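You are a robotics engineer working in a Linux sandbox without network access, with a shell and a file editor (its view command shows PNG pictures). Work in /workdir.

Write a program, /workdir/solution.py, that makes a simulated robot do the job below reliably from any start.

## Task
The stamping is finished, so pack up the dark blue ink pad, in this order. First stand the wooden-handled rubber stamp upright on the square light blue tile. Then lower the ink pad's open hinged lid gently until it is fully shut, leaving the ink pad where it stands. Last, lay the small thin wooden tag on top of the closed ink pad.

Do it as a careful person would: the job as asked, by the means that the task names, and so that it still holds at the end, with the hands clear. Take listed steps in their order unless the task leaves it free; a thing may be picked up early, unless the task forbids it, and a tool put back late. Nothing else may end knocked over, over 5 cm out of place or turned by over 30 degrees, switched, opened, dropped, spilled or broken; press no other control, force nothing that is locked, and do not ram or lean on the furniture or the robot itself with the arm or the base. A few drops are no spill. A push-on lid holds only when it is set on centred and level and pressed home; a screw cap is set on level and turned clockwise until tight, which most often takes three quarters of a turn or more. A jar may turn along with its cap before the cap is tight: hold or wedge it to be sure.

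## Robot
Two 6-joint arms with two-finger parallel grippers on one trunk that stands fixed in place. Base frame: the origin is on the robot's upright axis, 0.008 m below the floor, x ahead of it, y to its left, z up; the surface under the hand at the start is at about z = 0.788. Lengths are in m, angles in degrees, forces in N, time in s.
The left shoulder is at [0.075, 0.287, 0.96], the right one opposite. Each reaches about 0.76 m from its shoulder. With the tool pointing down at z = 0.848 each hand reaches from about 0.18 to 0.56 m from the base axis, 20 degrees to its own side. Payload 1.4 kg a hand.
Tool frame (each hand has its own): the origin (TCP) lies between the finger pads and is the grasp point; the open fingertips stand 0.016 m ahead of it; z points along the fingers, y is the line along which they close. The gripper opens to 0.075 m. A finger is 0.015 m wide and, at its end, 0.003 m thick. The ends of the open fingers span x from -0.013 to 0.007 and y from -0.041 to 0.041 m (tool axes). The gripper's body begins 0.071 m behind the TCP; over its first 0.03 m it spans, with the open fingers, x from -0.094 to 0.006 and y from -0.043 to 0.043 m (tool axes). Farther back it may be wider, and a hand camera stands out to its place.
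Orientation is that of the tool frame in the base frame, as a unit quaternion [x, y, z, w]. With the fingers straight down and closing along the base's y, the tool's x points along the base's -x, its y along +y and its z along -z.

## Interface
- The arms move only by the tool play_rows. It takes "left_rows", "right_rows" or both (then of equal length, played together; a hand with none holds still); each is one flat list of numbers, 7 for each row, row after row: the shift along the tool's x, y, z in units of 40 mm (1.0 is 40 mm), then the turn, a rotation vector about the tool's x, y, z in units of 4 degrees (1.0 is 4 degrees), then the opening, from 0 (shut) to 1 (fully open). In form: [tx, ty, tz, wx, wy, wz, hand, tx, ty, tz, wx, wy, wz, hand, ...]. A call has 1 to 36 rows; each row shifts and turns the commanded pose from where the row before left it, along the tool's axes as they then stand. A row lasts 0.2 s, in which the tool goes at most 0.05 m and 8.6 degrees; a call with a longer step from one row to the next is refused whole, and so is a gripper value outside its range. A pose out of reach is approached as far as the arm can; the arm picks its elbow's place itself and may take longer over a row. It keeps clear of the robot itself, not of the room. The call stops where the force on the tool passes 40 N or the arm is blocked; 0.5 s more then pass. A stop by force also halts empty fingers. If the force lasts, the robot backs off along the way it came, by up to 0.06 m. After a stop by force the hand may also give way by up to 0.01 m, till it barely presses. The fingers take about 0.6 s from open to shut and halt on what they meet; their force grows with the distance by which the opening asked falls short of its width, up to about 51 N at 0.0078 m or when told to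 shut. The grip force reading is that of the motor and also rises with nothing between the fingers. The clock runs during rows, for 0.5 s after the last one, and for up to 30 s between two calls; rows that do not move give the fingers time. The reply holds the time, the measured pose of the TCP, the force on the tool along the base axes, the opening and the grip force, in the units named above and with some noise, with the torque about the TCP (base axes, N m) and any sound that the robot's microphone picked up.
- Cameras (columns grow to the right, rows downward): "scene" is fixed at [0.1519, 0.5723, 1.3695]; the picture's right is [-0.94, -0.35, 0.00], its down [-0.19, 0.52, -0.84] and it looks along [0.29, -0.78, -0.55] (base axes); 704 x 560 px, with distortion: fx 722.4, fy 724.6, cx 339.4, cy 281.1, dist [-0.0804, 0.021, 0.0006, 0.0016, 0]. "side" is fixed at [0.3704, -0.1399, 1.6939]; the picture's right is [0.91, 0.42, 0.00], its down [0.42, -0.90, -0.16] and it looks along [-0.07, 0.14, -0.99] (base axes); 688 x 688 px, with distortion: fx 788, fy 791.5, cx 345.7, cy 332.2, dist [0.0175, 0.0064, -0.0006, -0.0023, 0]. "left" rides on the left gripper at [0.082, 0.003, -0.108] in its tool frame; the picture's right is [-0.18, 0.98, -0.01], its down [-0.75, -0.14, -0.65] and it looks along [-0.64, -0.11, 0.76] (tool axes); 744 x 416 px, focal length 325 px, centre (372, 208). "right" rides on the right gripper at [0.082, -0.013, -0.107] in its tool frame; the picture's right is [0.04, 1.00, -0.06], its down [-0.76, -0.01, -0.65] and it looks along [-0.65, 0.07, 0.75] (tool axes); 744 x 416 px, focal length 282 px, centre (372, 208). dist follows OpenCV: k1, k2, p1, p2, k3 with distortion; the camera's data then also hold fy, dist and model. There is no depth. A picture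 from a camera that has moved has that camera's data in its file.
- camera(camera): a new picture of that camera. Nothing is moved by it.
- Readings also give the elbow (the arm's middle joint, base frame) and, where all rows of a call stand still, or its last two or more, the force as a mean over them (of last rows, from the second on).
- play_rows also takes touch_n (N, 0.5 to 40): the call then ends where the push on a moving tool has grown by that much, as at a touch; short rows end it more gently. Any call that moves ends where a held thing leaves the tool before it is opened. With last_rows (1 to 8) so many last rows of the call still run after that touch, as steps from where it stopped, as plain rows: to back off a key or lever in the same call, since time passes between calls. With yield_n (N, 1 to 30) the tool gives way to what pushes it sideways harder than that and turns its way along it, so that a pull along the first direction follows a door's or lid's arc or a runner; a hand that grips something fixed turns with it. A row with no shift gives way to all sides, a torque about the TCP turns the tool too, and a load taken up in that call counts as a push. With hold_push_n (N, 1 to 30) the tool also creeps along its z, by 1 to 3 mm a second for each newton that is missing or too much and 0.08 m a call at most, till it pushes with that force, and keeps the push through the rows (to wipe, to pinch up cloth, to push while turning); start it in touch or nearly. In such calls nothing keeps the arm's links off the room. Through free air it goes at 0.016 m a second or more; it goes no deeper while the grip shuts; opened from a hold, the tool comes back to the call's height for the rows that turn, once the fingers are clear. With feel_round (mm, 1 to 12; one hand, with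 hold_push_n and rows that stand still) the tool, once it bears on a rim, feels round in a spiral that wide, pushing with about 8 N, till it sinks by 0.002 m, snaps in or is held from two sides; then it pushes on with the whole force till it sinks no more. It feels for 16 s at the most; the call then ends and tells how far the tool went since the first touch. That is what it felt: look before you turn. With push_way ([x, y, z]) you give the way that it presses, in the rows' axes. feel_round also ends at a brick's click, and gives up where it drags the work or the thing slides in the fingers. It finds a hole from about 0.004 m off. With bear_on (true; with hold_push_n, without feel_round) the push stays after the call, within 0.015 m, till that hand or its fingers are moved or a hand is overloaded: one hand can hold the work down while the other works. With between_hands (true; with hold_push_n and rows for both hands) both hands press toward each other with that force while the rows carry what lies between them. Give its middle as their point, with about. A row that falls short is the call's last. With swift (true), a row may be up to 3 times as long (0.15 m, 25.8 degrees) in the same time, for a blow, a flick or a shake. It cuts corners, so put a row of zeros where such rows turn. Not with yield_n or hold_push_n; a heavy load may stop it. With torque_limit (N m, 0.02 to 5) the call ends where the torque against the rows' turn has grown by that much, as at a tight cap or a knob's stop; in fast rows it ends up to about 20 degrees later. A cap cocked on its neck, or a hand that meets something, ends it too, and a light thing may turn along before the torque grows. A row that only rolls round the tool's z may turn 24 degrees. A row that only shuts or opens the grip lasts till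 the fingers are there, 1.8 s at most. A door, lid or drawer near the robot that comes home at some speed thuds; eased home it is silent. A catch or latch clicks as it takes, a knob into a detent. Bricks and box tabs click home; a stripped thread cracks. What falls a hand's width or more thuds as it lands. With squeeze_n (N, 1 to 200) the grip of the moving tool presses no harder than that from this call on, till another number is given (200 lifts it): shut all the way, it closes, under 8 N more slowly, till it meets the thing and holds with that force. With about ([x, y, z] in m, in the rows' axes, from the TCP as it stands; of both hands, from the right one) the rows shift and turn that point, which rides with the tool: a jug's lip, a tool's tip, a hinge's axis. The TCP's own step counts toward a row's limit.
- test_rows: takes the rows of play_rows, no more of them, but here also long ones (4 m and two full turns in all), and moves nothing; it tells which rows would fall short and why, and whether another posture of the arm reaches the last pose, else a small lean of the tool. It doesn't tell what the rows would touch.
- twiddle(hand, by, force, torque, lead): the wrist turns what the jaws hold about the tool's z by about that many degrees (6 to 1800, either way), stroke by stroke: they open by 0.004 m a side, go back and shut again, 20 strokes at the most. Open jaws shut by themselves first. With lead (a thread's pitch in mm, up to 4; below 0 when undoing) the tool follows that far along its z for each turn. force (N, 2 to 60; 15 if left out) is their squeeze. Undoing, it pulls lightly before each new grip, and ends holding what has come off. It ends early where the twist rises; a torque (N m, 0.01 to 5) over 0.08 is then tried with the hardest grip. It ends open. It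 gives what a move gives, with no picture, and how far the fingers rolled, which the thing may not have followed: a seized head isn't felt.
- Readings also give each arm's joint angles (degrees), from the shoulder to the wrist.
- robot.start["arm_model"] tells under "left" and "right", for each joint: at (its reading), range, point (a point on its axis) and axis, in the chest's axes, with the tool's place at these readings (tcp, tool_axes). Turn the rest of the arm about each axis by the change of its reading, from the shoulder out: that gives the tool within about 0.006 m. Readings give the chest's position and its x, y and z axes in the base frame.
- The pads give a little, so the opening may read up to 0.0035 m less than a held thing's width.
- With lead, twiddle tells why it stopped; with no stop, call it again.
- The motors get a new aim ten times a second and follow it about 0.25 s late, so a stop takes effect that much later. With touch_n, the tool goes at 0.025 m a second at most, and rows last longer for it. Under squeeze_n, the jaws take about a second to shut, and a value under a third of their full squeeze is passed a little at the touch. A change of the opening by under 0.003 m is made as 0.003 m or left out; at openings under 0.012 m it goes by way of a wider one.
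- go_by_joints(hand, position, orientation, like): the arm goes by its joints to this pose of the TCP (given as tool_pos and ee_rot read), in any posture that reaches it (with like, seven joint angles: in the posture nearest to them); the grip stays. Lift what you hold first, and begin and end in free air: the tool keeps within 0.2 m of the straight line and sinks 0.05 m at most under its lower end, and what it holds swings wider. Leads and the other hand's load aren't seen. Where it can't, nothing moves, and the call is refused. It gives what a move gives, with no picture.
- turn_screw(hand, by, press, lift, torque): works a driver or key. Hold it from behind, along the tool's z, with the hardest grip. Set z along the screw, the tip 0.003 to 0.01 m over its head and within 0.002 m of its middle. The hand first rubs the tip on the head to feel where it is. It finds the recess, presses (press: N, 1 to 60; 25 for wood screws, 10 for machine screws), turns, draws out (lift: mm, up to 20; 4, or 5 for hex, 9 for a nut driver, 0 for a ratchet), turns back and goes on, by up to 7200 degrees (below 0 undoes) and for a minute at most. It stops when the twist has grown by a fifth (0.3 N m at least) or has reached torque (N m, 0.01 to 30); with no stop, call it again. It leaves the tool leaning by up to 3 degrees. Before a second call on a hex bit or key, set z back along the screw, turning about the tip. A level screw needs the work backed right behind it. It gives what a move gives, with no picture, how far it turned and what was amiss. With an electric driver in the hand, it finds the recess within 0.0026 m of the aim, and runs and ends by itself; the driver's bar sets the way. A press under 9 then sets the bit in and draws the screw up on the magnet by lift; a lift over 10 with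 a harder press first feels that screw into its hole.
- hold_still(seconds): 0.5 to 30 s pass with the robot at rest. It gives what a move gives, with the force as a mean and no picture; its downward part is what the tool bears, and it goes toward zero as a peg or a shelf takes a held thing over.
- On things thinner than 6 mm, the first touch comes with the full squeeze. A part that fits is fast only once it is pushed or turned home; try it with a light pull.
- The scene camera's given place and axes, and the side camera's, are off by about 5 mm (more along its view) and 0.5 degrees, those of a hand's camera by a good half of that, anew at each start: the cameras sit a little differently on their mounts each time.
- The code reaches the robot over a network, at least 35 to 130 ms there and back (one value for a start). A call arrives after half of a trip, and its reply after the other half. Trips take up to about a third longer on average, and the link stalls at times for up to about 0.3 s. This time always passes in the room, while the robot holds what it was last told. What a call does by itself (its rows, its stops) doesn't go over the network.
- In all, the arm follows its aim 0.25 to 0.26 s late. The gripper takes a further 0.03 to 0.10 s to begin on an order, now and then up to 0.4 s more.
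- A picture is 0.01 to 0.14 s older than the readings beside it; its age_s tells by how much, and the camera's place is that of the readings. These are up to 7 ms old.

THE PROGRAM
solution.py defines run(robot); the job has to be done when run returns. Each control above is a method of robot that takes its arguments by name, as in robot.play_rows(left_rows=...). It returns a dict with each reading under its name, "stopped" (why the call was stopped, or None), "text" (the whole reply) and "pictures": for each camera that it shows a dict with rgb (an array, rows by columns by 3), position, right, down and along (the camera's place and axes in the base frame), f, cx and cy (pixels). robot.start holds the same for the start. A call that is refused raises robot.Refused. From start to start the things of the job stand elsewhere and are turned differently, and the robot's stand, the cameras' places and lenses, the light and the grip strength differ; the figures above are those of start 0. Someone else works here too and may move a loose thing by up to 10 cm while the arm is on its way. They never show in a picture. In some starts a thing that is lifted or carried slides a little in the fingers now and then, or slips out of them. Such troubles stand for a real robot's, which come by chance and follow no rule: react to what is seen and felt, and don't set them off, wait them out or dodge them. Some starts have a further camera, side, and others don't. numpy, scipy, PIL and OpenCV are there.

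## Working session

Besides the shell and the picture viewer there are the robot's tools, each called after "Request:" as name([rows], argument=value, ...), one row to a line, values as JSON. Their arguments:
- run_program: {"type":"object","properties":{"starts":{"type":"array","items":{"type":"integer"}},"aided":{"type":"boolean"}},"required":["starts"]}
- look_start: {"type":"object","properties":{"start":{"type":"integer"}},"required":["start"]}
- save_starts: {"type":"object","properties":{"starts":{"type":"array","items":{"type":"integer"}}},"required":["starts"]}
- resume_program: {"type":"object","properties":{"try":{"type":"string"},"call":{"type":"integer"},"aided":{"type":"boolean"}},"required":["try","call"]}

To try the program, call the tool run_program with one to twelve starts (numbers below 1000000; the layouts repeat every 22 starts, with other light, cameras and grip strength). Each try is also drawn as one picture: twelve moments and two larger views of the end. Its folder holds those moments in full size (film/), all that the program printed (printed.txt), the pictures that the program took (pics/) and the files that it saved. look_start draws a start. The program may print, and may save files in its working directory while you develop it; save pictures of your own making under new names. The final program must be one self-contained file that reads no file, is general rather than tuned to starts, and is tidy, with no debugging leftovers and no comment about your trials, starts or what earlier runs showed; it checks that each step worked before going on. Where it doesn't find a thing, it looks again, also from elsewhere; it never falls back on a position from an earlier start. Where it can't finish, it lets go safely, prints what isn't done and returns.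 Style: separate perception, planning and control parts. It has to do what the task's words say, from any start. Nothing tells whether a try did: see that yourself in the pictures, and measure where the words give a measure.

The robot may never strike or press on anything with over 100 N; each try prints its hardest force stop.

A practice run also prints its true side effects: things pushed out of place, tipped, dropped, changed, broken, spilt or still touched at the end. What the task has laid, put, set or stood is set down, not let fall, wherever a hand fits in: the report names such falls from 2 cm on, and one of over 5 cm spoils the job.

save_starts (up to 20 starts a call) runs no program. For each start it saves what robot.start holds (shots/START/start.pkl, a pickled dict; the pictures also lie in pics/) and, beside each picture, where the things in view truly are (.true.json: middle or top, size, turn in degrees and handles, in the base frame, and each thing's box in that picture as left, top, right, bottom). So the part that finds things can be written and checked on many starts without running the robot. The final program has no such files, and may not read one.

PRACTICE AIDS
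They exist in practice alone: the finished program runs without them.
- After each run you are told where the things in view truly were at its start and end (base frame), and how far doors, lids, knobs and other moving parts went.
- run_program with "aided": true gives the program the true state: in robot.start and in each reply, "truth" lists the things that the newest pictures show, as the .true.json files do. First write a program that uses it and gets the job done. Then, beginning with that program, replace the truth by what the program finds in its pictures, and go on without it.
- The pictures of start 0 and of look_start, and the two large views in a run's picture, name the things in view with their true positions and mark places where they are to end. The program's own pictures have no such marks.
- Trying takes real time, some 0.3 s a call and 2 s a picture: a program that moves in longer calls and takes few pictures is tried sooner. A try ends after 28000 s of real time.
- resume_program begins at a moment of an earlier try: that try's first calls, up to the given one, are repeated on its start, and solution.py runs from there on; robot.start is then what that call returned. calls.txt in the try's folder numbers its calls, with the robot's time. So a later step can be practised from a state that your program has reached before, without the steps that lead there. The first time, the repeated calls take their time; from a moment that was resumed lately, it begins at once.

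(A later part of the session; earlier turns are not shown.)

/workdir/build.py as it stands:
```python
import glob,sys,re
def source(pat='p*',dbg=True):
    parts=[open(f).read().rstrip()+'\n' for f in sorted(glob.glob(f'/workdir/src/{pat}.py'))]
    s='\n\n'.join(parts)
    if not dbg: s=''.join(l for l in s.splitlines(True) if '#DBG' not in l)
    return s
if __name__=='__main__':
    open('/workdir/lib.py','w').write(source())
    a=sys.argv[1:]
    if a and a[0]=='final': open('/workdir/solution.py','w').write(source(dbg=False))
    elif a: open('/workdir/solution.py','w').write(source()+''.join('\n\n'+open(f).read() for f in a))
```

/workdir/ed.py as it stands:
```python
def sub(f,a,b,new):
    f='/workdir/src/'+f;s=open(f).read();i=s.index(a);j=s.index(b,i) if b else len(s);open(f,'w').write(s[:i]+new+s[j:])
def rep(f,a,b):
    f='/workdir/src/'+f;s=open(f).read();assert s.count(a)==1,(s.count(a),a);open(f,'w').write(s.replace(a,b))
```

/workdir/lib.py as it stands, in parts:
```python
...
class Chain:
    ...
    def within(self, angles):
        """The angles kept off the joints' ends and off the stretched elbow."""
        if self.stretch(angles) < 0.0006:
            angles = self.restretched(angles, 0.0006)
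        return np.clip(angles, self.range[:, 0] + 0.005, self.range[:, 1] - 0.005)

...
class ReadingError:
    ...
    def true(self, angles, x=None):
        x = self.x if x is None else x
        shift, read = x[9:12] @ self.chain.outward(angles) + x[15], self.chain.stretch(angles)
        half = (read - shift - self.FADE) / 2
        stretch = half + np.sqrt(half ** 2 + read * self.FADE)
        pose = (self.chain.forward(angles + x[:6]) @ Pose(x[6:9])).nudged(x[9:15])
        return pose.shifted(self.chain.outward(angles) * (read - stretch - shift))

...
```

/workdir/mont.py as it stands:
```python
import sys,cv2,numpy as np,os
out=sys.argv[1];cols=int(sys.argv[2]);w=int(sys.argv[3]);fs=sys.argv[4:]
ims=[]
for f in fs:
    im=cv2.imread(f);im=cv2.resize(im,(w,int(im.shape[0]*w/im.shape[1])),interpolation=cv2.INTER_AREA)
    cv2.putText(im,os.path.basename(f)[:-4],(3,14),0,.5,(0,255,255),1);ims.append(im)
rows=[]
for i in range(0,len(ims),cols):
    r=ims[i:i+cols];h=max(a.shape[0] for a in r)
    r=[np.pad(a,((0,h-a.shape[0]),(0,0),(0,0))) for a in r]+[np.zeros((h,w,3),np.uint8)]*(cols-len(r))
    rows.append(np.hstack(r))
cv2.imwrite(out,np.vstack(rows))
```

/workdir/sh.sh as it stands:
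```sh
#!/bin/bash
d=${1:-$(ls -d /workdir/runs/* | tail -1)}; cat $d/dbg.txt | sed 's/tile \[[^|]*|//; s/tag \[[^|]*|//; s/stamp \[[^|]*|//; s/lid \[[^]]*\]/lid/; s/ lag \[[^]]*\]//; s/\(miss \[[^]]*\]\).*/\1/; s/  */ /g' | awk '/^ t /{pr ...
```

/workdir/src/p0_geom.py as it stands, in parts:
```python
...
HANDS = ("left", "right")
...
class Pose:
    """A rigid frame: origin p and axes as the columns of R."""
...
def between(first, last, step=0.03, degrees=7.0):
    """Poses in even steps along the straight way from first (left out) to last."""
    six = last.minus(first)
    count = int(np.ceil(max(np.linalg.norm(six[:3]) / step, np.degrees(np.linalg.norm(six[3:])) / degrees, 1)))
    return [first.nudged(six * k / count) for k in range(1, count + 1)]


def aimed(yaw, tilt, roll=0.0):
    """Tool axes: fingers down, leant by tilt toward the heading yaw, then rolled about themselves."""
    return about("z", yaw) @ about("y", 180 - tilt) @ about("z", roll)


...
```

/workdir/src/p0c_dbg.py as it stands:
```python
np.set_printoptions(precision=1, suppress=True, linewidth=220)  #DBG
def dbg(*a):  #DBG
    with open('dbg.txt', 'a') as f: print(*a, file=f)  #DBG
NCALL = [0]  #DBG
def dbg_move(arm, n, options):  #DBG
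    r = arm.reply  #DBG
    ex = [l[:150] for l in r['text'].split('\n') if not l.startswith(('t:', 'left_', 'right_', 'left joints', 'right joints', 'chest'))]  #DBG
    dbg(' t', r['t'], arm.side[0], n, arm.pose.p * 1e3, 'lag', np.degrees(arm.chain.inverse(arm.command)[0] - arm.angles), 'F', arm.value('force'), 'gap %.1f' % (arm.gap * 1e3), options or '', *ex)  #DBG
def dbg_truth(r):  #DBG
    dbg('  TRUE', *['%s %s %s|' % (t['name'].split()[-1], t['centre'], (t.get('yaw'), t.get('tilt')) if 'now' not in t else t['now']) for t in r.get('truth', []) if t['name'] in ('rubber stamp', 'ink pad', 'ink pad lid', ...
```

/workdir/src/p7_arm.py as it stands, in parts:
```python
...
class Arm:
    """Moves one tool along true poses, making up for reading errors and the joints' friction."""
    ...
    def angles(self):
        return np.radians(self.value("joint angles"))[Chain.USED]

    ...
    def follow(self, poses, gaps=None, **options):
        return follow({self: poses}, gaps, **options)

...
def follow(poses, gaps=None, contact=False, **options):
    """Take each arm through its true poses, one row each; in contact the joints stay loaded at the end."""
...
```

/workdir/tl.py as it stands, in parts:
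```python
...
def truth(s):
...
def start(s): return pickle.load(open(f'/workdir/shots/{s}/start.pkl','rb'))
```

```bash
cd /workdir && cat src/p2b_find.py src/p3_hand.py src/p4_scene.py src/p7_arm.py
```

```text
def likely_spots(kind, views, z, count):
    """The places on the table over which the views agree best on the kind's colour."""
    cell, spots = 0.004, []
    for levels in kind.LEVELS:
        total, seen = 0.0, 0.5
        for level in levels:
            grid = level_grid(*WORK_AREA, z + level, cell)
            for view in views:
                pixels = view.project(grid)
                shown = view.shows(pixels)
                total, seen = total + kind.likeness(*view.tints(pixels)) * shown, seen + shown
        near, far = [cv2.GaussianBlur((total / seen).astype(np.float32), (0, 0), k * kind.SPREAD / cell) for k in (1, 2.5)]
        score = near - 0.7 * far
        peaks = (score == cv2.dilate(score, np.ones((9, 9), np.uint8))) & (score > 0.06)
        spots += zip(score[peaks], grid[peaks][:, :2])
    kept = []
    for _, spot in sorted(spots, key=lambda s: -s[0]):
        if all(np.linalg.norm(spot - other) > 0.015 for other in kept):
            kept.append(spot)
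    return kept[:count]


def contrast(thing, views, others, shifts, depth):
    """For each shift of the thing: by how much its colour is stronger just inside its outline than outside."""
    total, weight = np.zeros(len(shifts)), 0.3
    for view in views:
        local, link, _, normals = outline(thing, view, others, spacing=8.0)
        if len(local) < 6:
            continue
        pixels = view.project(thing.placed(local, link) + shifts[:, None])
        step = normals * depth * view.focal[0] / np.linalg.norm(thing.foot - view.pose.p)
        inside, outside = [np.mean([thing.likeness(*view.tints(pixels + step * k * side)) for k in (0.4, 1)], (0, 2)) for side in (-1, 1)]
        share = min(1.0, len(local) / 20)
        total, weight = total + share * (inside - outside), weight + share
    return total / weight


def confirmed(thing, views, others, freedom=None, **options):
    """The thing fitted to the views, or None where they do not show it there."""
    thing = fit_outline(thing, views, others, freedom, **options)
    thing.colour = contrast(thing, views, others, np.zeros((1, 3)), 0.004)[0] if thing.support > 0.45 else 0.0
    return thing if thing.colour > 0.2 and abs(thing.size - 1) < 0.13 else None


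def search(kind, views, others, ground):
    """Look for a thing of this kind all over the table; ground gives the height that bears a thing at a place."""
    shifts = level_grid((-0.021, -0.021), (0.022, 0.022), 0.0, 0.006).reshape(-1, 3)
    best = None
    for spot in likely_spots(kind, views, ground(np.zeros(3)), 7):
        guesses = []
        for guess in kind.postures():
            guess.state[:3] += np.r_[spot - guess.middle[:2], ground(np.r_[spot, 0])]
            scores = contrast(guess, views, others, shifts, 0.008)
            guess.state[:3] += shifts[np.argmax(scores)]
            guesses.append((scores.max(), guess))
        guesses.sort(key=lambda g: -g[0])
        for score, guess in guesses[:3]:
            found = confirmed(guess, views, others) if score > 0.12 else None
            if found and (best is None or found.support + found.colour > best.support + best.colour):
                best = found
        if best and best.support > 0.75:
            break
    return best
# =============================================================================
# Perception: the robot's own hand
# =============================================================================

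FULL_GAP = 0.075
TIP = 0.016
TIP_X = (-0.004, 0.007)


def hand_pieces(gap):
    """Corners of the hand's convex pieces in the tool frame: six of the fingers, then body, motor, camera."""
    def section(z, x_low, x_high, thick, side):
        return [(x, side * (gap / 2 + y), z) for x in (x_low, x_high) for y in (0, thick)]

    def block(x, y, z):
        return [(a, b, c) for a in x for b in (-y, y) for c in z]

    pieces = []
    for side in (-1, 1):
        pieces.append(section(TIP, *TIP_X, 0.0035, side) + section(-0.010, -0.028, 0.007, 0.008, side))
        pieces.append(section(-0.010, -0.028, 0.007, 0.008, side) + section(-0.048, -0.062, 0.007, 0.024, side))
        pieces.append(section(-0.026, -0.044, -0.04, 0.010, side) + section(-0.041, -0.094, -0.04, 0.022, side)
                      + section(-0.058, -0.094, 0.007, 0.026, side))
    pieces.append(block((-0.094, 0.008), 0.046, (-0.05, -0.10)))
    pieces.append(block((-0.09, -0.012), 0.033, (-0.10, -0.20)))
    pieces.append(block((0.068, 0.097), 0.022, (-0.118, -0.15)))
    return [np.array(p) for p in pieces]


def finger_edges(gap):
    """Points on the edges of the open fingers as their camera sees them, with tangents and outward ways."""
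    z = np.arange(-0.029, 0.0131, 0.0015)
    back = np.interp(z, (-0.030, -0.008, 0.008, 0.014), (-0.0435, -0.0295, -0.0194, -0.0138))
    thick = np.interp(z, (-0.030, -0.010, 0.0, 0.014), (0.0147, 0.0063, 0.0045, 0.0020))
    inner, end, one = gap / 2 + 0.0016, np.linspace(0.0007, 0.002, 8), np.ones_like(z)
    lines = []
    for side in (-1, 1):
        lines.append((np.c_[back, side * inner * one, z], (0, -side, 0)))
        lines.append((np.c_[0.0066 * one, side * (inner + thick), z], (0, side, 0)))
        lines.append((np.c_[0.0066 * one[:8], side * (inner + end), 0.0170 * one[:8]], (0, 0, 1)))
    return (np.vstack([p for p, _ in lines]), unit(np.vstack([np.gradient(p, axis=0) for p, _ in lines])),
            np.vstack([np.tile(way, (len(p), 1)) for p, way in lines]))


def fit_mount(views, mount, gap):
    """The camera's pose in the tool frame, corrected so that the fingers lie where the pictures show them."""
    points, tangents, outward = finger_edges(gap)
    doubt = np.repeat((0.003, 0.005), 3)
    lens, x = views[0], np.zeros(6)
    for reach in (16, 12, 8, 5, 3, 3):
        pose = mount.nudged(x * doubt)
        pixels = lens.project(points, pose)
        normals = unit((lens.project(points + tangents * 1e-4, pose) - pixels) @ np.array([[0, -1], [1, 0]]))
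        normals *= np.sign(((lens.project(points + outward * 1e-4, pose) - pixels) * normals).sum(1))[:, None]
        edges = [find_edges(v, pixels, normals, reach, lambda rgb: -np.log(rgb.mean(-1) + 10), 0.15, False) for v in views]

        def misfit(x):
            moved = ((lens.project(points, mount.nudged(x * doubt)) - pixels) * normals).sum(1)
            return np.concatenate([(moved - offset)[clear] for offset, clear in edges])

        x = robust_fit(misfit, x, reach / 6, 1.0, 4)
    return mount.nudged(x * doubt) if (np.abs(misfit(x)) < 1).sum() > 0.6 * len(points) else mount


def blot(view, mask, corners, margin):
    """Clear the mask where the hull of these corners, widened by margin pixels, lies in the view."""
    ahead = corners[(corners - view.pose.p) @ view.pose.R[:, 2] > 0.015]
    if len(ahead) >= 3:
        hull = cv2.convexHull(np.clip(view.project(ahead), -8000, 8000).round().astype(np.int32))
        cv2.fillConvexPoly(mask, hull, 0)
        cv2.polylines(mask, [hull], True, 0, 2 * margin + 1)


def hide_arm(view, arm):
    """Mark the pixels in which the view shows this arm."""
    tool, own = arm.pose, view.name == arm.side
    pieces = hand_pieces(arm.gap)
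    for piece in pieces[:-1] if own else pieces:
        blot(view, view.free, tool @ piece, 5 if own else 4)
    if not own:
        joints = arm.chain.skeleton(arm.angles)
        cube = np.array([(x, y, z) for x in (-1, 1) for y in (-1, 1) for z in (-1, 1)])
        rods = [(a, b, 0.038) for a, b in zip(joints, joints[1:])]
        rods.append((tool @ (-0.02, 0, -0.135), tool @ (0.08, 0, -0.135), 0.008))
        for a, b, radius in rods:
            blot(view, view.free, np.vstack([a + cube * radius, b + cube * radius]), 2)
class Scene:
    def __init__(self, robot, arms):
        self.robot, self.arms = robot, arms
        self.z = 0.785
        self.fixed = {}
        self.mounts = {s: arm.read.inv() @ View(s, robot.start["pictures"][s]).given for s, arm in arms.items()}
        self.references = []

    def view_of(self, name, picture):
        view = View(name, picture)
        if name in HANDS:
            arm = self.arms[name]
            view.pivot, view.angles = arm.read.p, arm.angles
            view.given, view.pose = arm.read @ self.mounts[name], arm.pose @ self.mounts[name]
        else:
            view.pose = self.fixed.get(name, view.given)
        for arm in self.arms.values():
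            hide_arm(view, arm)
        return view

    def shoot(self, name):
        return self.view_of(name, self.robot.camera(camera=name)["pictures"][name])

    def look(self, name):
        view = self.shoot(name)
        if name in HANDS:
            before = view.pose  #DBG
            view.matches = register(self.references, view, self.z, (0.004, 0.015))
            if view.matches:
                self.arms[name].error.learn(view.angles, view.pose @ self.mounts[name].inv())
            dbg('look', name, getattr(view, 'dbg', [0])[-1], view.matches is not None, (view.pose @ self.mounts[name].inv()).minus(before @ self.mounts[name].inv()) * np.repeat((1000, 57.3), 3))  #DBG
        return view

    def calibrate(self, views):
        """Tie all cameras to the table; the first view is the scene camera's."""
        reference, others = views[0], views[1:]
        for side in HANDS:
            own = [v for v in others if v.name == side]
            mount = fit_mount(own, self.mounts[side], self.arms[side].gap)
            for view in own:
                view.pose = view.given = view.given @ self.mounts[side].inv() @ mount
            self.mounts[side] = mount
        for view in others:
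            view.matches = register([reference], view, self.z, (0.015, 0.08))
        tied = [v for v in others if v.matches]
        self.z = level_world(reference, tied, self.z)
        self.references = sorted([reference] + tied, key=lambda v: v.name in HANDS)
        for view in self.references:
            if view.name in HANDS:
                self.arms[view.name].error.learn(view.angles, view.pose @ self.mounts[view.name].inv())
            else:
                self.fixed[view.name] = view.pose
# =============================================================================
# Control: the arms
# =============================================================================


class Setback(Exception):
    """A step did not work; the job looks again and decides how to go on."""


class Arm:
    """Moves one tool along true poses, making up for reading errors and the joints' friction."""

    def __init__(self, robot, side):
        self.robot, self.side, self.reply = robot, side, robot.start
        self.sign = 1 if side == "left" else -1
        chest = Pose(robot.start["chest position"], np.transpose(robot.start["chest axes"]))
        self.chain = Chain(robot.start["arm_model"][side], chest)
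        self.error = ReadingError(self.chain)
        self.command = self.read
        self.pressing = None
        self.opening = 1.0
        self.squeeze = 200.0
        self.lag = np.radians(np.outer((-1, 1), (0.27, 0.8, 0.45, 0.3, 0.3, 0.35)))

    def value(self, name):
        return np.array(self.reply[f"{self.side}_{name}"], float)

    @property
    def angles(self):
        return np.radians(self.value("joint angles"))[Chain.USED]

    @property
    def read(self):
        return Pose(self.value("tool_pos"), Rotation.from_quat(self.value("ee_rot")).as_matrix())

    @property
    def pose(self):
        return self.error.true(self.angles)

    @property
    def gap(self):
        return float(self.value("finger_gap"))

    def bearing(self, point):
        """The heading from this arm's shoulder to the point."""
        return heading(point - self.chain.points[0])

    def room(self, pose):
        return self.error.angles(pose)[1]

    def led(self, poses, contact):
        """Commands for true poses, each joint led by the lag it has shown that way; also the last angles and runs."""
        path = [self.angles if self.pressing is None else self.pressing]
        for pose in poses:
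            wanted, room = self.error.angles(pose)
            if room < -0.006:
                raise Setback(f"the {self.side} arm cannot reach there")
            path.append(self.chain.within(wanted))
        rest = self.lag.mean(0)
        lead = np.clip(self.chain.inverse(self.command)[0] - path[0], *self.lag)
        commands, run = [], np.zeros(6)
        for before, wanted in zip(path, path[1:]):
            change = wanted - before
            run = np.where(run * change < 0, 0, run) + change
            aim = rest + (self.lag[1] - rest) * np.clip(run / np.radians(0.15), -1, 1)
            lead = lead + 0.7 * (aim - lead)
            commands.append(wanted + lead)
        if not contact:
            commands.append(path[-1] + rest)
        return [self.chain.forward(self.chain.within(q)) for q in commands], path[-1], run

    def follow(self, poses, gaps=None, **options):
        return follow({self: poses}, gaps, **options)

    def line(self, *goals, **options):
        return line({self: goals}, **options)

    def settle(self, goal, tolerance=0.0015):
        settle({self: goal}, tolerance)

    def grip(self, gap, squeeze=None, rows=1):
        """Set the fingers, spreading the change over so many rows."""
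        self.squeeze = squeeze or self.squeeze
        gaps = np.linspace(self.gap, gap, rows + 1)[1:]
        play({self: [self.command] * (rows + 1)}, np.r_[gaps, gap])


def play(commands, gaps=None, **options):
    """Send each arm's commanded poses as rows, in step with each other; gives the reason if they were stopped."""
    arms, steps = list(commands), []
    last = [arm.command for arm in arms]
    for index, goals in enumerate(zip(*commands.values())):
        count = max(len(between(a, b, 0.045, 8.0)) for a, b in zip(last, goals))
        opening = None if gaps is None else float(np.clip(gaps[min(index, len(gaps) - 1)] / FULL_GAP, 0, 1))
        steps += [([a.nudged(b.minus(a) * k / count) for a, b in zip(last, goals)], opening) for k in range(1, count + 1)]
        last = goals
    for first in range(0, len(steps), 36):
        rows, ways = {}, {}
        for index, arm in enumerate(arms):
            numbers, way = [], [arm.command]
            for poses, opening in steps[first:first + 36]:
                arm.opening = arm.opening if opening is None else opening
                step = way[-1].inv() @ poses[index]
                numbers += [*step.p / 0.04, *np.degrees(turn_of(step.R)) / 4, arm.opening]
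                way.append(poses[index])
            rows[f"{arm.side}_rows"], ways[arm] = [float(v) for v in numbers], way
        reply = arms[0].robot.play_rows(**rows, squeeze_n=min(arm.squeeze for arm in arms), **options)
        stopped, short = reply["stopped"], "short by" in reply["text"]
        for arm, way in ways.items():
            arm.reply, arm.command = reply, way[-1]
            dbg_move(arm, len(way) - 1, options)  #DBG
            if stopped or short:
                fine = [way[0]] + [p for a, b in zip(way, way[1:]) for p in between(a, b, 0.001, 0.5)]
                read = arm.read
                nearest = min(fine, key=lambda p: np.linalg.norm(p.minus(read) * np.repeat((1, 0.03), 3)))
                arm.command = nearest if stopped else read
        if stopped or short:
            return stopped or "fell short"
    return None


def follow(poses, gaps=None, contact=False, **options):
    """Take each arm through its true poses, one row each; in contact the joints stay loaded at the end."""
    plans = {arm: arm.led(way, contact) for arm, way in poses.items()}
    stopped = play({arm: plan[0] for arm, plan in plans.items()}, gaps, **options)
    for arm, (_, wanted, run) in plans.items():
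        arm.pressing = wanted if contact and not stopped else None
        if not (stopped or contact):
            arm.lag += 0.35 * np.clip(wanted - arm.angles, -0.005, 0.005) * (np.outer((-1, 1), run) > np.radians(0.5))
            arm.lag.sort(axis=0)
        dbg('   miss', arm.pose.minus(poses[arm][-1]) * np.repeat((1000, 57.3), 3), np.degrees(arm.angles - wanted), np.sign(run))  #DBG
    return stopped


def line(goals, step=0.02, **options):
    """Take each arm straight through its goals, at most step (m) in a row, easing off at the last."""
    ways = {}
    for arm, stations in goals.items():
        ends = [arm.pose if arm.pressing is None else arm.error.true(arm.pressing), *stations]
        way = ends[:1] + [p for a, b in zip(ends, ends[1:]) for p in between(a, b, step, min(7.0, step * 500))]
        last = way[-1].minus(way[-2])
        ways[arm] = way[1:-1] + [way[-2].nudged(last * share) for share in (0.55, 0.87, 1.0)]
    rows = max(len(way) for way in ways.values())
    return follow({arm: way + way[-1:] * (rows - len(way)) for arm, way in ways.items()}, **options)


def settle(goals, tolerance=0.0015):
    """Creep up on the goals until the tools are there."""
    for _ in range(2):
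        off = {arm: [goal] for arm, goal in goals.items() if np.linalg.norm(arm.pose.p - goal.p) > tolerance}
        if off:
            line(off, step=0.004)
```

```bash
cd /workdir && cat e2.py; echo ------; cat e3.py; echo ------; cat e4.py; echo -----; cat t6.py tl.py dv.py t1.py; ls runs; ls runs/$(ls runs | tail -1)
```

```text
def setup(robot):
    arms={s:Arm(robot,s) for s in HANDS}
    sc=Scene(robot,arms)
    vs=[sc.view_of(n,robot.start['pictures'][n]) for n in ('scene','left','right','side') if n in robot.start['pictures']]
    sc.calibrate(vs)
    T={t['name']:t for t in robot.start['truth']};zt=T['ink pad']['foot_top_z'][0]
    def mk(C,n,dy=0,**k):
        t=T[n];return C([*t['centre'][:2],t['foot_top_z'][0]-zt+sc.z],t['yaw']+dy,**k)
    f=[mk(Pad,'ink pad',90,lid=T['ink pad lid']['now']),mk(Stamp,'rubber stamp',90),mk(Tile,'drip tile'),mk(Tag,'wooden tag')]
    for i in [0,1,0,2,3]: f[i]=fit_outline(f[i],vs,[o for o in f if o is not f[i]])
    dbg(sc.z,zt,[(t.foot*1e3,t.support) for t in f])
    arms['left'].line(Pose([.24,.33,1.02],aimed(10,5)),step=.04)
    a=arms['right'];pad,st,tile,tag=f
    x=pad.pose.R[:,0]
    for t,dy in [(54,0),(60,5),(66,10),(70,15)]:
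        R=aimed(pad.yaw+dy,t);G=Pose(st.foot+UP*Stamp.KNOB-x*.003,R)
        if a.error.angles(G)[1]>.005: break
    a.line(Pose(G.p-R[:,2]*.06,R),step=.035);a.grip(.055);sc.look('right')
    a.line(G,step=.008);a.settle(G);sc.look('right');dbg_truth(a.reply)
    a.grip(0,15);dbg_truth(a.reply)
    a.line(G.shifted(-x*.008+UP*.005),G.shifted(-x*.03+UP*.01),step=.004);sc.look('right');dbg_truth(a.reply)
    P=Pose(tile.foot+UP*(Stamp.KNOB+Tile.THICK),R)
    a.line(P.shifted(UP*.018),step=.015);sc.look('right');dbg_truth(a.reply)
    a.line(P.shifted(-UP*.003),step=.003);dbg_truth(a.reply)
    a.grip(.06,rows=4);a.line(Pose(P.p-R[:,2]*.04+UP*.04,R),step=.01);sc.look('right');dbg_truth(a.reply)
    return arms,sc,f
------
def cage(pad,phi,tilt,roll,swing,over,lo,hi,y=0):
    R=aimed(pad.yaw,tilt,roll);up=R[:,1]*np.sign(R[2,1]);d=R[:,2]
    al=np.radians(phi+tilt-90);s,c=np.sin(al),np.cos(al)
    D=.0077*max(s,0)+over/(c if s>0 else 1)
    uh=(.0077*c if s>0 else (.0077-D*s)/c)+hi
    ul=min(0,(.005-D*s)/c)-lo
    lip=pad.lid_frame(phi)@np.array([-Pad.LID_LENGTH*pad.size,y,0])
    R=turn(up*np.radians(swing))@R
    return Pose(lip+up*(uh+ul)/2+d*D-R@np.array([.0015,0,TIP]),R),uh-ul
def lower(a,sc,pad,roll=-90,swing=10):
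    for t0 in range(15,70,3):
        if a.error.angles(cage(pad,pad.lid,t0,roll,swing,.011,.008,.008)[0])[1]>.008 and a.error.angles(cage(pad,pad.lid,t0,roll,swing,-.02,.008,.008)[0])[1]>.008: break
    dbg('tilt',t0)
    P,g=cage(pad,pad.lid,t0,roll,swing,.011,.009,.008)
    a.grip(g)
    Q=P.shifted(-P.R[:,2]*.045)
    a.line(a.pose.shifted(UP*.03),Q.shifted(UP*.01-P.R[:,2]*.02),Q,step=.03);v=sc.look(a.side)
    pad=fit_outline(pad,[v,sc.look('scene')]);dbg('pad',pad.foot*1e3,pad.lid,pad.support)
    def at(phi):
        return cage(pad,phi,np.interp(phi,[25,75],[70,t0]),roll,swing,np.interp(phi,[3,12,25],[.001,.007,.011]),np.interp(phi,[45,62,pad.lid],[0,.006,.009]),np.interp(phi,[30,62,pad.lid-8,pad.lid],[.012,.002,.002,.008]))
    a.line(at(pad.lid)[0],step=.008);sc.look(a.side);dbg_truth(a.reply)
    phi=pad.lid
    for to in [76,70,65,58,50,35,20,12,9,7,5,3]:
        ps=[at(x) for x in np.linspace(phi,to,5)[1:]];phi=to
        a.follow([p for p,g in ps],[g for p,g in ps],contact=True);dbg(to);dbg_truth(a.reply)
        if to in(65,20,9,3): sc.look(a.side)
    for i in range(2):
        a.line(at(3)[0].shifted(-pad.pose.R[:,0]*.003*(i+1)),step=.001);dbg_truth(a.reply)
    a.line(a.pose.shifted(-pad.pose.R[:,0]*.02+UP*.01),a.pose.shifted(UP*.09-pad.pose.R[:,0]*.02));a.grip(.012)
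    return pad
def pinch(pad,phi,tilt,side,r,t0):
    R=aimed(pad.yaw,tilt)
    at=pad.lid_frame(phi)@np.array([-r,side*(Pad.WIDTH/2-.0008)*pad.size,.002])
    # pivot: 2 mm above the lowest tip corner at the first tilt
    piv=np.array([.007,0,TIP])+aimed(0,t0).T@UP*.0022
    return Pose(at-R@piv,R)
def rise(a,sc,pad,side,sq):
    for r,t0 in [(r,t) for r in(.052,.045,.038,.03,.024,.02) for t in range(30,58,3)]:
        if a.error.angles(pinch(pad,180,t0,side,r,t0))[1]>.004: break
    dbg('rise',r,t0)
    P=pinch(pad,180,t0,side,r,t0);a.grip(.02)
    a.line(a.pose.shifted(UP*.03),P.shifted(UP*.07-P.R[:,2]*.03),P.shifted(UP*.02),step=.03);v=sc.look(a.side)
    pad=fit_outline(pad,[v,sc.look('scene')]);dbg('pad',pad.foot*1e3,pad.lid,pad.support)
    P=pinch(pad,180,t0,side,r,t0)
    a.line(P,step=.004);a.settle(P);sc.look(a.side);a.settle(P);dbg_truth(a.reply)
    a.grip(0,sq);sc.look(a.side);dbg_truth(a.reply);dbg(a.value('finger_force'))
    phi=180
    for to in [170,155,140,125,110,95,83]:
        a.follow([pinch(pad,x,np.interp(x,[83,150],[np.interp(r,[.02,.052],[60,69]),t0]),side,r,t0) for x in np.linspace(phi,to,6)[1:]],contact=True);phi=to;dbg(to,a.value('finger_force'));dbg_truth(a.reply)
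        if to in(140,83): sc.look(a.side);sc.look('scene')
    a.grip(.02);dbg_truth(a.reply)
    a.line(a.pose.shifted(-a.pose.R[:,2]*.04),step=.006);dbg_truth(a.reply);a.squeeze=20
    pad.state[7]=np.radians(84)
    return pad
def run(robot):
    arms,sc,(pad,st,tile,tag)=setup(robot)
    a=arms['right']
    if pad.lid>120: pad=rise(a,sc,pad,-1,2)
    pad=lower(a,sc,pad)
------
TIPS=np.array([(x,y,TIP) for x in TIP_X for y in(-.003,.003)])
def side_touch(pad,phi,sign,r,R,press=0):
    inward=-sign*pad.pose.R[:,1]
    c=TIPS@R.T;k=np.argmax(c@inward);rise=c[k,2]-c[:,2].min()
    depth=min(.0042,.0075-rise)
    at=pad.lid_frame(phi)@np.array([-r,sign*Pad.WIDTH/2*pad.size,depth])
    return Pose(at-c[k]+inward*press,R)
def choose(a,pad,r,z):
    best=None
    H=np.vstack(hand_pieces(0));inward=-a.sign*pad.pose.R[:,1]
    b=a.bearing(pad.lid_frame(180)@np.array([-r,a.sign*.054,0]))
    for dy in(0,10,20,30):
      for t in range(35,76,5):
        for ro in(20,35,50,65):
            R=aimed(b-a.sign*dy,t,-a.sign*ro);P=side_touch(pad,180,a.sign,r,R)
            room=a.room(P)
            if room<.003: continue
            W=P@H
            if W[H[:,2]<-.03,2].min()<z+.008: continue
            m=min(R[:,0]@inward,abs(R[:,1]@inward),R[:,2]@inward-.17*abs(R[:,1]@inward))
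            cam=((W-P.p)@inward).max()
            sc=min(m,.4)-max(0,cam-.025)*10+min(room,.02)*5
            if best is None or sc>best[0]: best=(sc,R,dy,t,ro,m,cam,room)
    return best
def rise2(arms,sc,pad):
    A=list(arms.values())
    for r in(.052,.045,.038,.03,.024,.02):
        ch={a:choose(a,pad,r,sc.z) for a in A}
        if all(c and c[0]>.15 for c in ch.values()): break
    dbg('rise',r,[np.round(c[2:],3).tolist() for c in ch.values()])
    at=lambda a,phi,press=0: side_touch(pad,phi,a.sign,r,ch[a][1],press)
    line({a:[a.pose.shifted(UP*.03),at(a,180,-.015).shifted(UP*.07-ch[a][1][:,2]*.03),at(a,180,-.012).shifted(UP*.012)] for a in A},step=.03,gaps=[0])
    pad=fit_outline(pad,[sc.look(s) for s in HANDS]);dbg('pad',pad.foot*1e3,pad.lid,pad.support)
    line({a:[at(a,180,-.005)] for a in A},step=.004);settle({a:at(a,180,-.005) for a in A});dbg_truth(A[0].reply)
    pr=.008
    line({a:[at(a,180,pr)] for a in A},step=.003,contact=True);[sc.look(s) for s in HANDS+('scene',)];dbg_truth(A[0].reply)
    phi=180
    for to in [165,145,125,105,83,60,40,20,10,4]:
        follow({a:[at(a,x,pr) for x in np.linspace(phi,to,7)[1:]] for a in A},contact=True);phi=to;dbg(to);dbg_truth(A[0].reply)
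        if to in(125,83,20): sc.look('right');sc.shoot('scene')
    line({a:[at(a,4,-.01)] for a in A},step=.003);dbg_truth(A[0].reply)
    line({a:[at(a,4,-.02).shifted(UP*.04)] for a in A})
def run(robot):
    arms,sc,(pad,st,tile,tag)=setup(robot)
    rise2(arms,sc,pad)
-----
from lib import *
import pickle,time,sys
F=pickle.load(open('fits.pkl','rb'))
for s,(vs,f,z) in F.items():
    for v in vs:
        v.smooth=cv2.GaussianBlur(v.rgb.astype(np.float32),(0,0),.7);v.balance(z)
    vs=[v for v in vs if v.name in sys.argv[1:]]
    t0=time.time();got=[];out=[]
    for t in f:
        def ground(p):
            return z+(Pad.FELT if type(t) is Stamp and got and got[0].covers(p,.09,.11) else 0)
        g=search(type(t),vs,got,ground)
        if g: got.append(g);e=np.linalg.norm(g.foot-t.foot)*1e3;out.append('%s %.0f%s s%.2f c%.2f'%(t.name,e,'!!!' if e>4 or abs(g.state[7]-t.state[7])>.1 else '',g.support,g.colour))
        else: out.append(t.name+' NONE!!!')
    print(s,' | '.join(out),'%.1fs'%(time.time()-t0),flush=True)
import json,glob,pickle,os
def truth(s):
    T={}
    oth=[]
    for f in glob.glob(f'/workdir/shots/{s}/pics/*.true.json'):
        for t in json.load(open(f))['things']:
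            if t['name'] in ('rubber stamp','drip tile','ink pad lid','wooden tag','ink pad'): T[t['name']]=t
            else:
                k=(t['name'],tuple(t.get('centre',t.get('top',[]))),tuple(t.get('size',[])))
                if k not in oth: oth.append(k)
    return T,oth
def start(s): return pickle.load(open(f'/workdir/shots/{s}/start.pkl','rb'))
from lib import *
def overlay(view,things,centre=None,half=0.085,size=450,gamma=.8):
    c=view.project(things[0].foot+[0,0,.02] if centre is None else np.array(centre)); dist=np.linalg.norm(things[0].foot-view.pose.p)
    h=half*view.focal[0]/dist; k=size/2/h
    M=np.array([[k,0,size/2-k*c[0]],[0,k,size/2-k*c[1]]])
    im=cv2.warpAffine(((view.rgb[:,:,::-1]/255)**gamma*255).astype(np.uint8),M,(size,size),flags=cv2.INTER_CUBIC)
    for t in things:
        px=outline(t,view,[o for o in things if o is not t])[2]
        for p in px: cv2.circle(im,tuple(((p*k+M[:,2])*16).astype(int)),14,(0,255,0) if t.hue==BLUE else (0,0,255),-1,cv2.LINE_AA,4)
    return im
def tile(ims,cols,f='/workdir/v/a.png'):
    ims=list(ims)+[ims[0]*0]*(-len(ims)%cols)
    cv2.imwrite(f,np.vstack([np.hstack(ims[i:i+cols]) for i in range(0,len(ims),cols)]))
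from lib import *
import json
from PIL import Image
def pic(d,n):
    j=json.load(open(f'{d}/pics/{n}.json'));j['rgb']=np.array(Image.open(f'{d}/pics/{n}.png').convert('RGB'));return j
if __name__=='__main__':
  d='runs/010_start7'
  from tl import *
  st=start(7)
  for s,names in (('right',['005','009','013','015','020','024','031']),('left',['023','030'])):
    rd=Pose(st[s+'_tool_pos'],Rotation.from_quat(st[s+'_ee_rot']).as_matrix())
    m=rd.inv()@View(s,st['pictures'][s]).given
    for n in names:
        T=View(s,pic(d,n+'_'+s)).given@m.inv();print(s,n,T.p*1e3,T.R[:,2]*100)
  print(st['arm_model']['right'])
003_start0
004_start0
004_start1
004_start4
005_start0
006_start9
007_start9
008_start4
008_start9
009_start4
010_start4
010_start7
011_start17
011_start7
calls.txt
data.pkl
dbg.txt
film
film.png
pics
printed.txt
solution.py
```

View /workdir/start0/pics/000_scene.png

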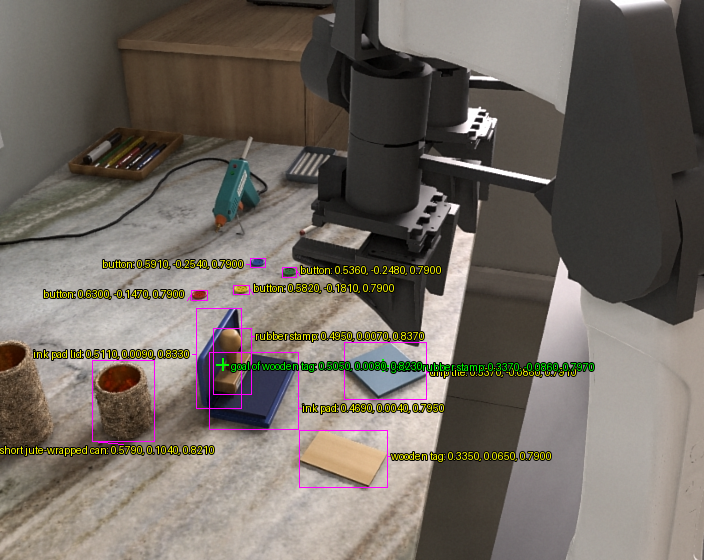

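```bash
cd /workdir && cat > t7.py <<'E'
from tl import *
import numpy as np
for s in range(22):
    try: T,o=truth(s)
    except: continue
    if not T: T,o=truth(s+22)
    f=lambda n:'(%.3f %.3f %4.0f)'%(*T[n]['centre'][:2],T[n]['yaw'])
    c=[x for x in o if 'can' in x[0]]
    b=[x for x in o if 'can' not in x[0] and x[1]]
    P=np.array(T['ink pad']['centre'][:2]);G=np.array(T['wooden tag']['centre'][:2])
    print(s,'pad',f('ink pad'),T['ink pad lid']['now'],'tile',f('drip tile'),'tag',f('wooden tag'),'cans',[(round(x[1][0]-P[0],2),round(x[1][1]-P[1],2),round(x[2][2],2)) for x in c], 'near',[(x[0],round(x[1][0]-P[0],2),round(x[1][1]-P[1],2)) for x in b if min(np.linalg.norm(x[1][:2]-P),np.linalg.norm(x[1][:2]-G))<.15])
print(set(x[0] for s in range(22) for x in truth(s)[1]))
E
python3 t7.py | sed 's/np.float64//g'; python3 - <<'E'
import sys;sys.path.insert(0,'/workdir')
from tl import *
T,o=truth(1);print(T)
print([s for s in range(40) if os.path.exists(f'/workdir/shots/{s}/start.pkl') and 'side' not in start(s)['pictures']])
E
```

```text
0 pad (0.469 0.004  -83) 90.7 tile (0.337 -0.086   54) tag (0.335 0.065  175) cans [((0.11), (0.1), 0.07)] near []
1 pad (0.514 -0.106  -97) 90.7 tile (0.356 -0.157   34) tag (0.410 0.026  -63) cans [((0.15), (0.12), 0.11)] near []
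2 pad (0.528 -0.061  -87) 90.7 tile (0.363 -0.110   78) tag (0.407 0.061   47) cans [((0.11), (0.14), 0.12)] near []
3 pad (0.481 -0.036  -84) 90.7 tile (0.321 0.043  146) tag (0.524 0.135  -38) cans [] near []
4 pad (0.462 -0.029  -84) 180.0 tile (0.388 -0.201 -116) tag (0.454 0.151   -5) cans [((0.13), (0.14), 0.07)] near []
5 pad (0.541 -0.072  -87) 90.7 tile (0.384 -0.165   36) tag (0.360 0.026  126) cans [] near []
6 pad (0.645 -0.067  -92) 90.7 tile (0.574 -0.191 -108) tag (0.504 0.102  -53) cans [] near []
7 pad (0.693 0.041  -90) 180.0 tile (0.594 -0.044  172) tag (0.522 0.252  -17) cans [] near []
8 pad (0.696 0.087  -83) 90.7 tile (0.545 -0.032 -170) tag (0.527 0.120  113) cans [] near []
9 pad (0.481 -0.087  -88) 90.7 tile (0.404 -0.205   66) tag (0.342 0.122   91) cans [] near []
10 pad (0.478 -0.051  -89) 180.0 tile (0.294 -0.039 -168) tag (0.458 0.153   -4) cans [((0.11), (0.15), 0.11), ((0.17), (0.05), 0.07)] near []
11 pad (0.407 -0.086  -90) 180.0 tile (0.295 -0.012   87) tag (0.457 0.123  173) cans [((0.17), (0.11), 0.11), ((0.19), (0.03), 0.07)] near []
{'rubber stamp': {'name': 'rubber stamp', 'centre': [0.54, -0.109, 0.829], 'size': [0.058, 0.027, 0.069], 'yaw': -97.0, 'tilt': 0, 'foot_top_z': [0.795, 0.864], 'box': [277, 265, 286, 284]}, 'drip tile': {'name': 'drip tile', 'centre': [0.356, -0.157, 0.784], 'size': [0.075, 0.075, 0.006], 'yaw': 34.0, 'tilt': 0, 'foot_top_z': [0.781, 0.787], 'box': [134, 122, 226, 199]}, 'ink pad lid': {'name': 'ink pad lid', 'centre': [0.556, -0.111, 0.825], 'moves': 'turns', 'axis': [0.12, 0.99, 0.0], 'pivot': [0.55, -0.111, 0.789], 'now': 90.7, 'shut_open': [0.0, 180.0], 'box': [276, 272, 304, 315]}, 'wooden tag': {'name': 'wooden tag', 'centre': [0.41, 0.026, 0.782], 'size': [0.08, 0.05, 0.003], 'yaw': -63.0, 'tilt':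 0, 'foot_top_z': [0.781, 0.784], 'box': [303, 155, 378, 212]}, 'ink pad': {'name': 'ink pad', 'centre': [0.514, -0.106, 0.788], 'size': [0.11, 0.071, 0.014], 'yaw': -97.0, 'tilt': 0, 'foot_top_z': [0.781, 0.795], 'box': [219, 233, 305, 272]}}
[]Traceback (most recent call last):
  File "/workdir/t7.py", line 10, in <module>
    P=np.array(T['ink pad']['centre'][:2]);G=np.array(T['wooden tag']['centre'][:2])
               ~^^^^^^^^^^^
KeyError: 'ink pad'
```

```bash
cd /workdir && python3 mont.py v/a.png 6 330 $(for s in 1 2 3 4 5 6 7 8 9 10 11 12 13 14 15 16 17 18 19 20 21 22; do echo shots/$s/pics/000_scene.png; done) ; ls shots | tr '\n' ' '
```

```text
0 1 10 11 12 13 14 15 16 17 18 19 2 20 21 22 23 24 25 26 27 28 29 3 30 31 32 33 34 35 36 37 38 39 4 5 6 7 8 9 
```

View /workdir/v/a.png

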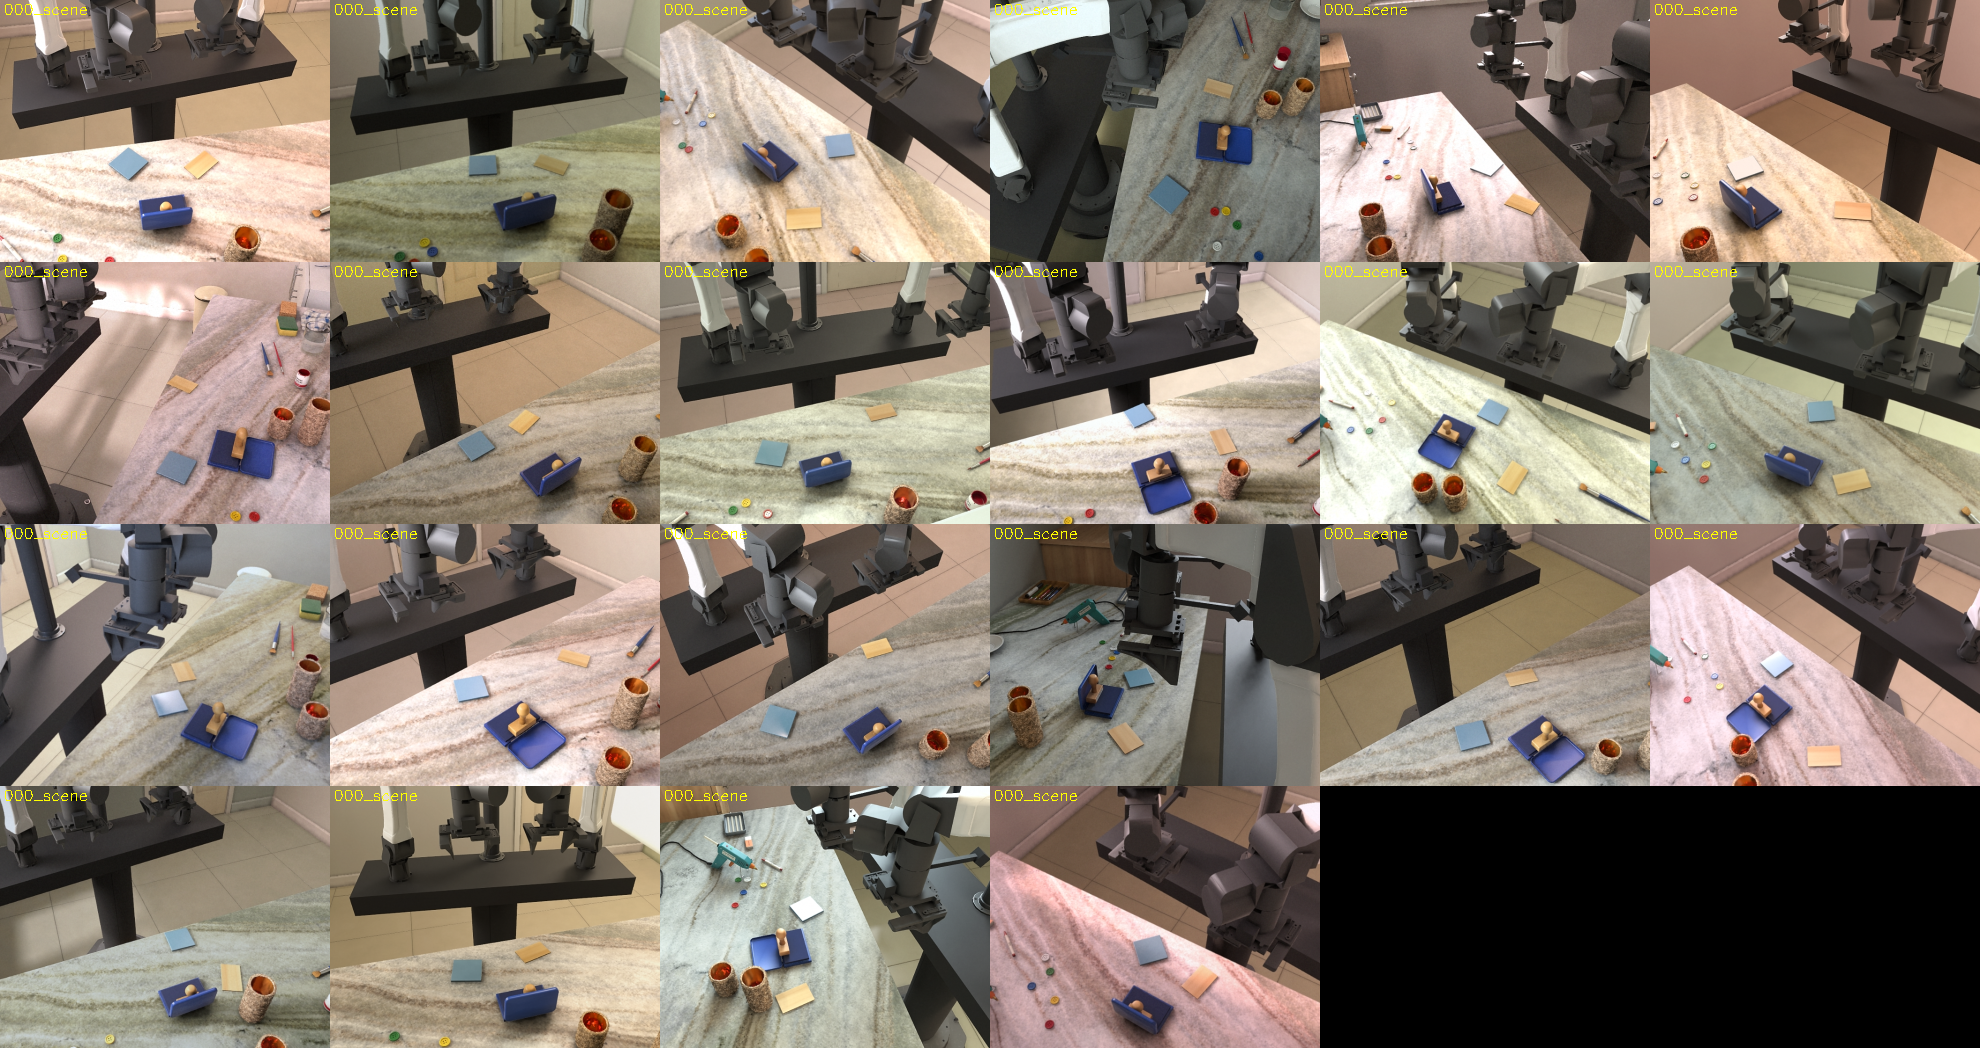

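```bash
cd /workdir && df -h . | tail -1 && ls runs/011_start7/pics | head -8 && cat >> src/p7_arm.py <<'E'


def travel(goals, **options):
    """Swing each arm by its joints to its goal, through free air."""
    ends = {arm: (arm.angles, arm.chain.within(arm.error.angles(goal)[0])) for arm, goal in goals.items()}
    rows = 2 + int(1.4 * max(len(between(arm.pose, goal, 0.04, 8.0)) for arm, goal in goals.items()))
    shares = (1 - np.cos(np.linspace(0, np.pi, rows + 1)[1:])) / 2
    return follow({arm: [arm.error.true(a + (b - a) * s) for s in shares] for arm, (a, b) in ends.items()}, **options)
E
cat >> src/p0c_dbg.py <<'E'
class Recorder:  #DBG
    def __init__(s, robot, drop=()):  #DBG
        s.r = robot; s.Refused = robot.Refused; s.log = []; s.start = dict(robot.start)  #DBG
        s.start['pictures'] = {k: v for k, v in s.start['pictures'].items() if k not in drop}; s.keep('start', robot.start)  #DBG
    def keep(s, n, r):  #DBG
        import pickle  #DBG
        r = dict(r); r['pictures'] = {k: {a: b for a, b in v.items() if a != 'rgb'} for k, v in (r.get('pictures') or {}).items()}  #DBG
        with open('log.pkl', 'ab') as f: pickle.dump((n, r), f)  #DBG
    def __getattr__(s, n):  #DBG
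        def call(**k):  #DBG
            r = getattr(s.r, n)(**k); NCALL[0] += 1; s.keep(n, r); return r  #DBG
        return call  #DBG
E
python3 - <<'E'
from ed import *
rep('p7_arm.py',"self.lag = np.radians(np.outer((-1, 1), (0.27, 0.8, 0.45, 0.3, 0.3, 0.35)))","self.lag = np.radians([(-0.27, -1.1, -0.45, -0.3, -0.3, -0.35), (0.27, 0.8, 0.45, 0.3, 0.3, 0.35)])")
rep('p0c_dbg.py',"dbg(' t', r['t'],","dbg(' t', r['t'], '#%d' % NCALL[0],")
E
cat > e6.py <<'E'
LOOKOUTS = (((0.26, 0.10, 1.03), 0, 0), ((0.42, 0.13, 1.02), 10, -5), ((0.35, 0.30, 1.0), 55, -5))
def run(robot):
    robot=Recorder(robot)
    arms={s:Arm(robot,s) for s in HANDS}
    for (x,y,z),yaw,tilt in LOOKOUTS[1:]:
        travel({a:Pose((x,a.sign*y,z),aimed(-a.sign*yaw,tilt)) for a in arms.values()})
        for s in HANDS: robot.camera(camera=s)
E
python3 build.py e6.py
```

```text
/dev/vda        252G  2.2G   79G   3% /
000_left.json
000_left.png
000_right.json
000_right.png
000_scene.json
000_scene.png
000_side.json
000_side.png
```

Request:
run_program(starts=[7,12], aided=true)

```text
start 7: the program ran to its end; ended at 6 s after 6 calls; force stops 0; side effects: none; picture: runs/012_start7/film.png
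truly, at the start (base frame, m): rubber stamp middle [0.719, 0.041, 0.835], turned -90.0 degrees; drip tile middle [0.594, -0.044, 0.79], turned 172.0 degrees; ink pad lid middle [0.766, 0.041, 0.79], turned to 180.0 degrees (shut 0.0, open 180.0); wooden tag middle [0.522, 0.252, 0.789], turned -17.0 degrees; ink pad middle [0.693, 0.041, 0.794], turned -90.0 degrees
truly, at the end (base frame, m): rubber stamp middle [0.719, 0.041, 0.835], turned -90.0 degrees; drip tile middle [0.594, -0.044, 0.79], turned 172.0 degrees; ink pad lid middle [0.766, 0.041, 0.79], turned to 180.0 degrees (shut 0.0, open 180.0); wooden tag middle [0.522, 0.252, 0.789], turned -17.0 degrees; ink pad middle [0.693, 0.041, 0.794], turned -90.0 degrees; button middle [0.713, -0.223, 0.789], turned 81.0 degrees; crayon middle [0.729, -0.39, 0.791], turned -133.0 degrees
truly, parts that move: ink pad lid turns from 0 (shut) to 180 (open) degrees: 180 at the start, 180 to 180 on the way, 180 at the end

start 12: the program ran to its end; ended at 6 s after 6 calls; force stops 0; side effects: none; picture: runs/012_start12/film.png
truly, at the start (base frame, m): 
truly, at the end (base frame, m): 
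truly, parts that move: ink pad lid turns from 0 (shut) to 180 (open) degrees: 90.7 at the start, 90.7 to 90.7 on the way, 90.7 at the end; glue gun trigger turns from 0 (shut) to 24 (open) degrees: -0 at the start, -0 to -0 on the way, -0 at the end
```

```bash
cd /workdir && ls runs/012_start7/pics/*.png; python3 mont.py v/a.png 3 560 $(ls runs/012_start{7,12}/pics/*{left,right}.png); ./sh.sh runs/012_start7
```

```text
runs/012_start7/pics/000_left.png
runs/012_start7/pics/000_right.png
runs/012_start7/pics/000_scene.png
runs/012_start7/pics/000_side.png
runs/012_start7/pics/002_left.png
runs/012_start7/pics/003_right.png
runs/012_start7/pics/006_left.png
runs/012_start7/pics/007_right.png

 t 2.8 #1 l 11 [ 519.7 85.9 1015.2] F [-3.6 1.3 -1.7] gap 74.9  
 t 2.8 #1 r 11 [ 522.4 -85.7 1006.7] F [-3.8 -1.3 -4.3] gap 74.9   miss [16.6 -8.2 8.6 -2.1 -4.6 0. ]  miss [19.8 8.6 0.3 1.9 -4.5 0. ] 
 t 5.9 #4 l 12 [ 347.8 299.7 1000.5] F [-0.9 0.6 1. ] gap 74.9  
 t 5.9 #4 r 12 [ 350.6 -299.4 1001.2] F [-2.2 0.3 -1.1] gap 74.9   miss [-2.2 -0.3 0.5 -0.1 0.1 0.2]  miss [ 0.6 0.6 1.2 0.2 -0.4 0.2] 
```

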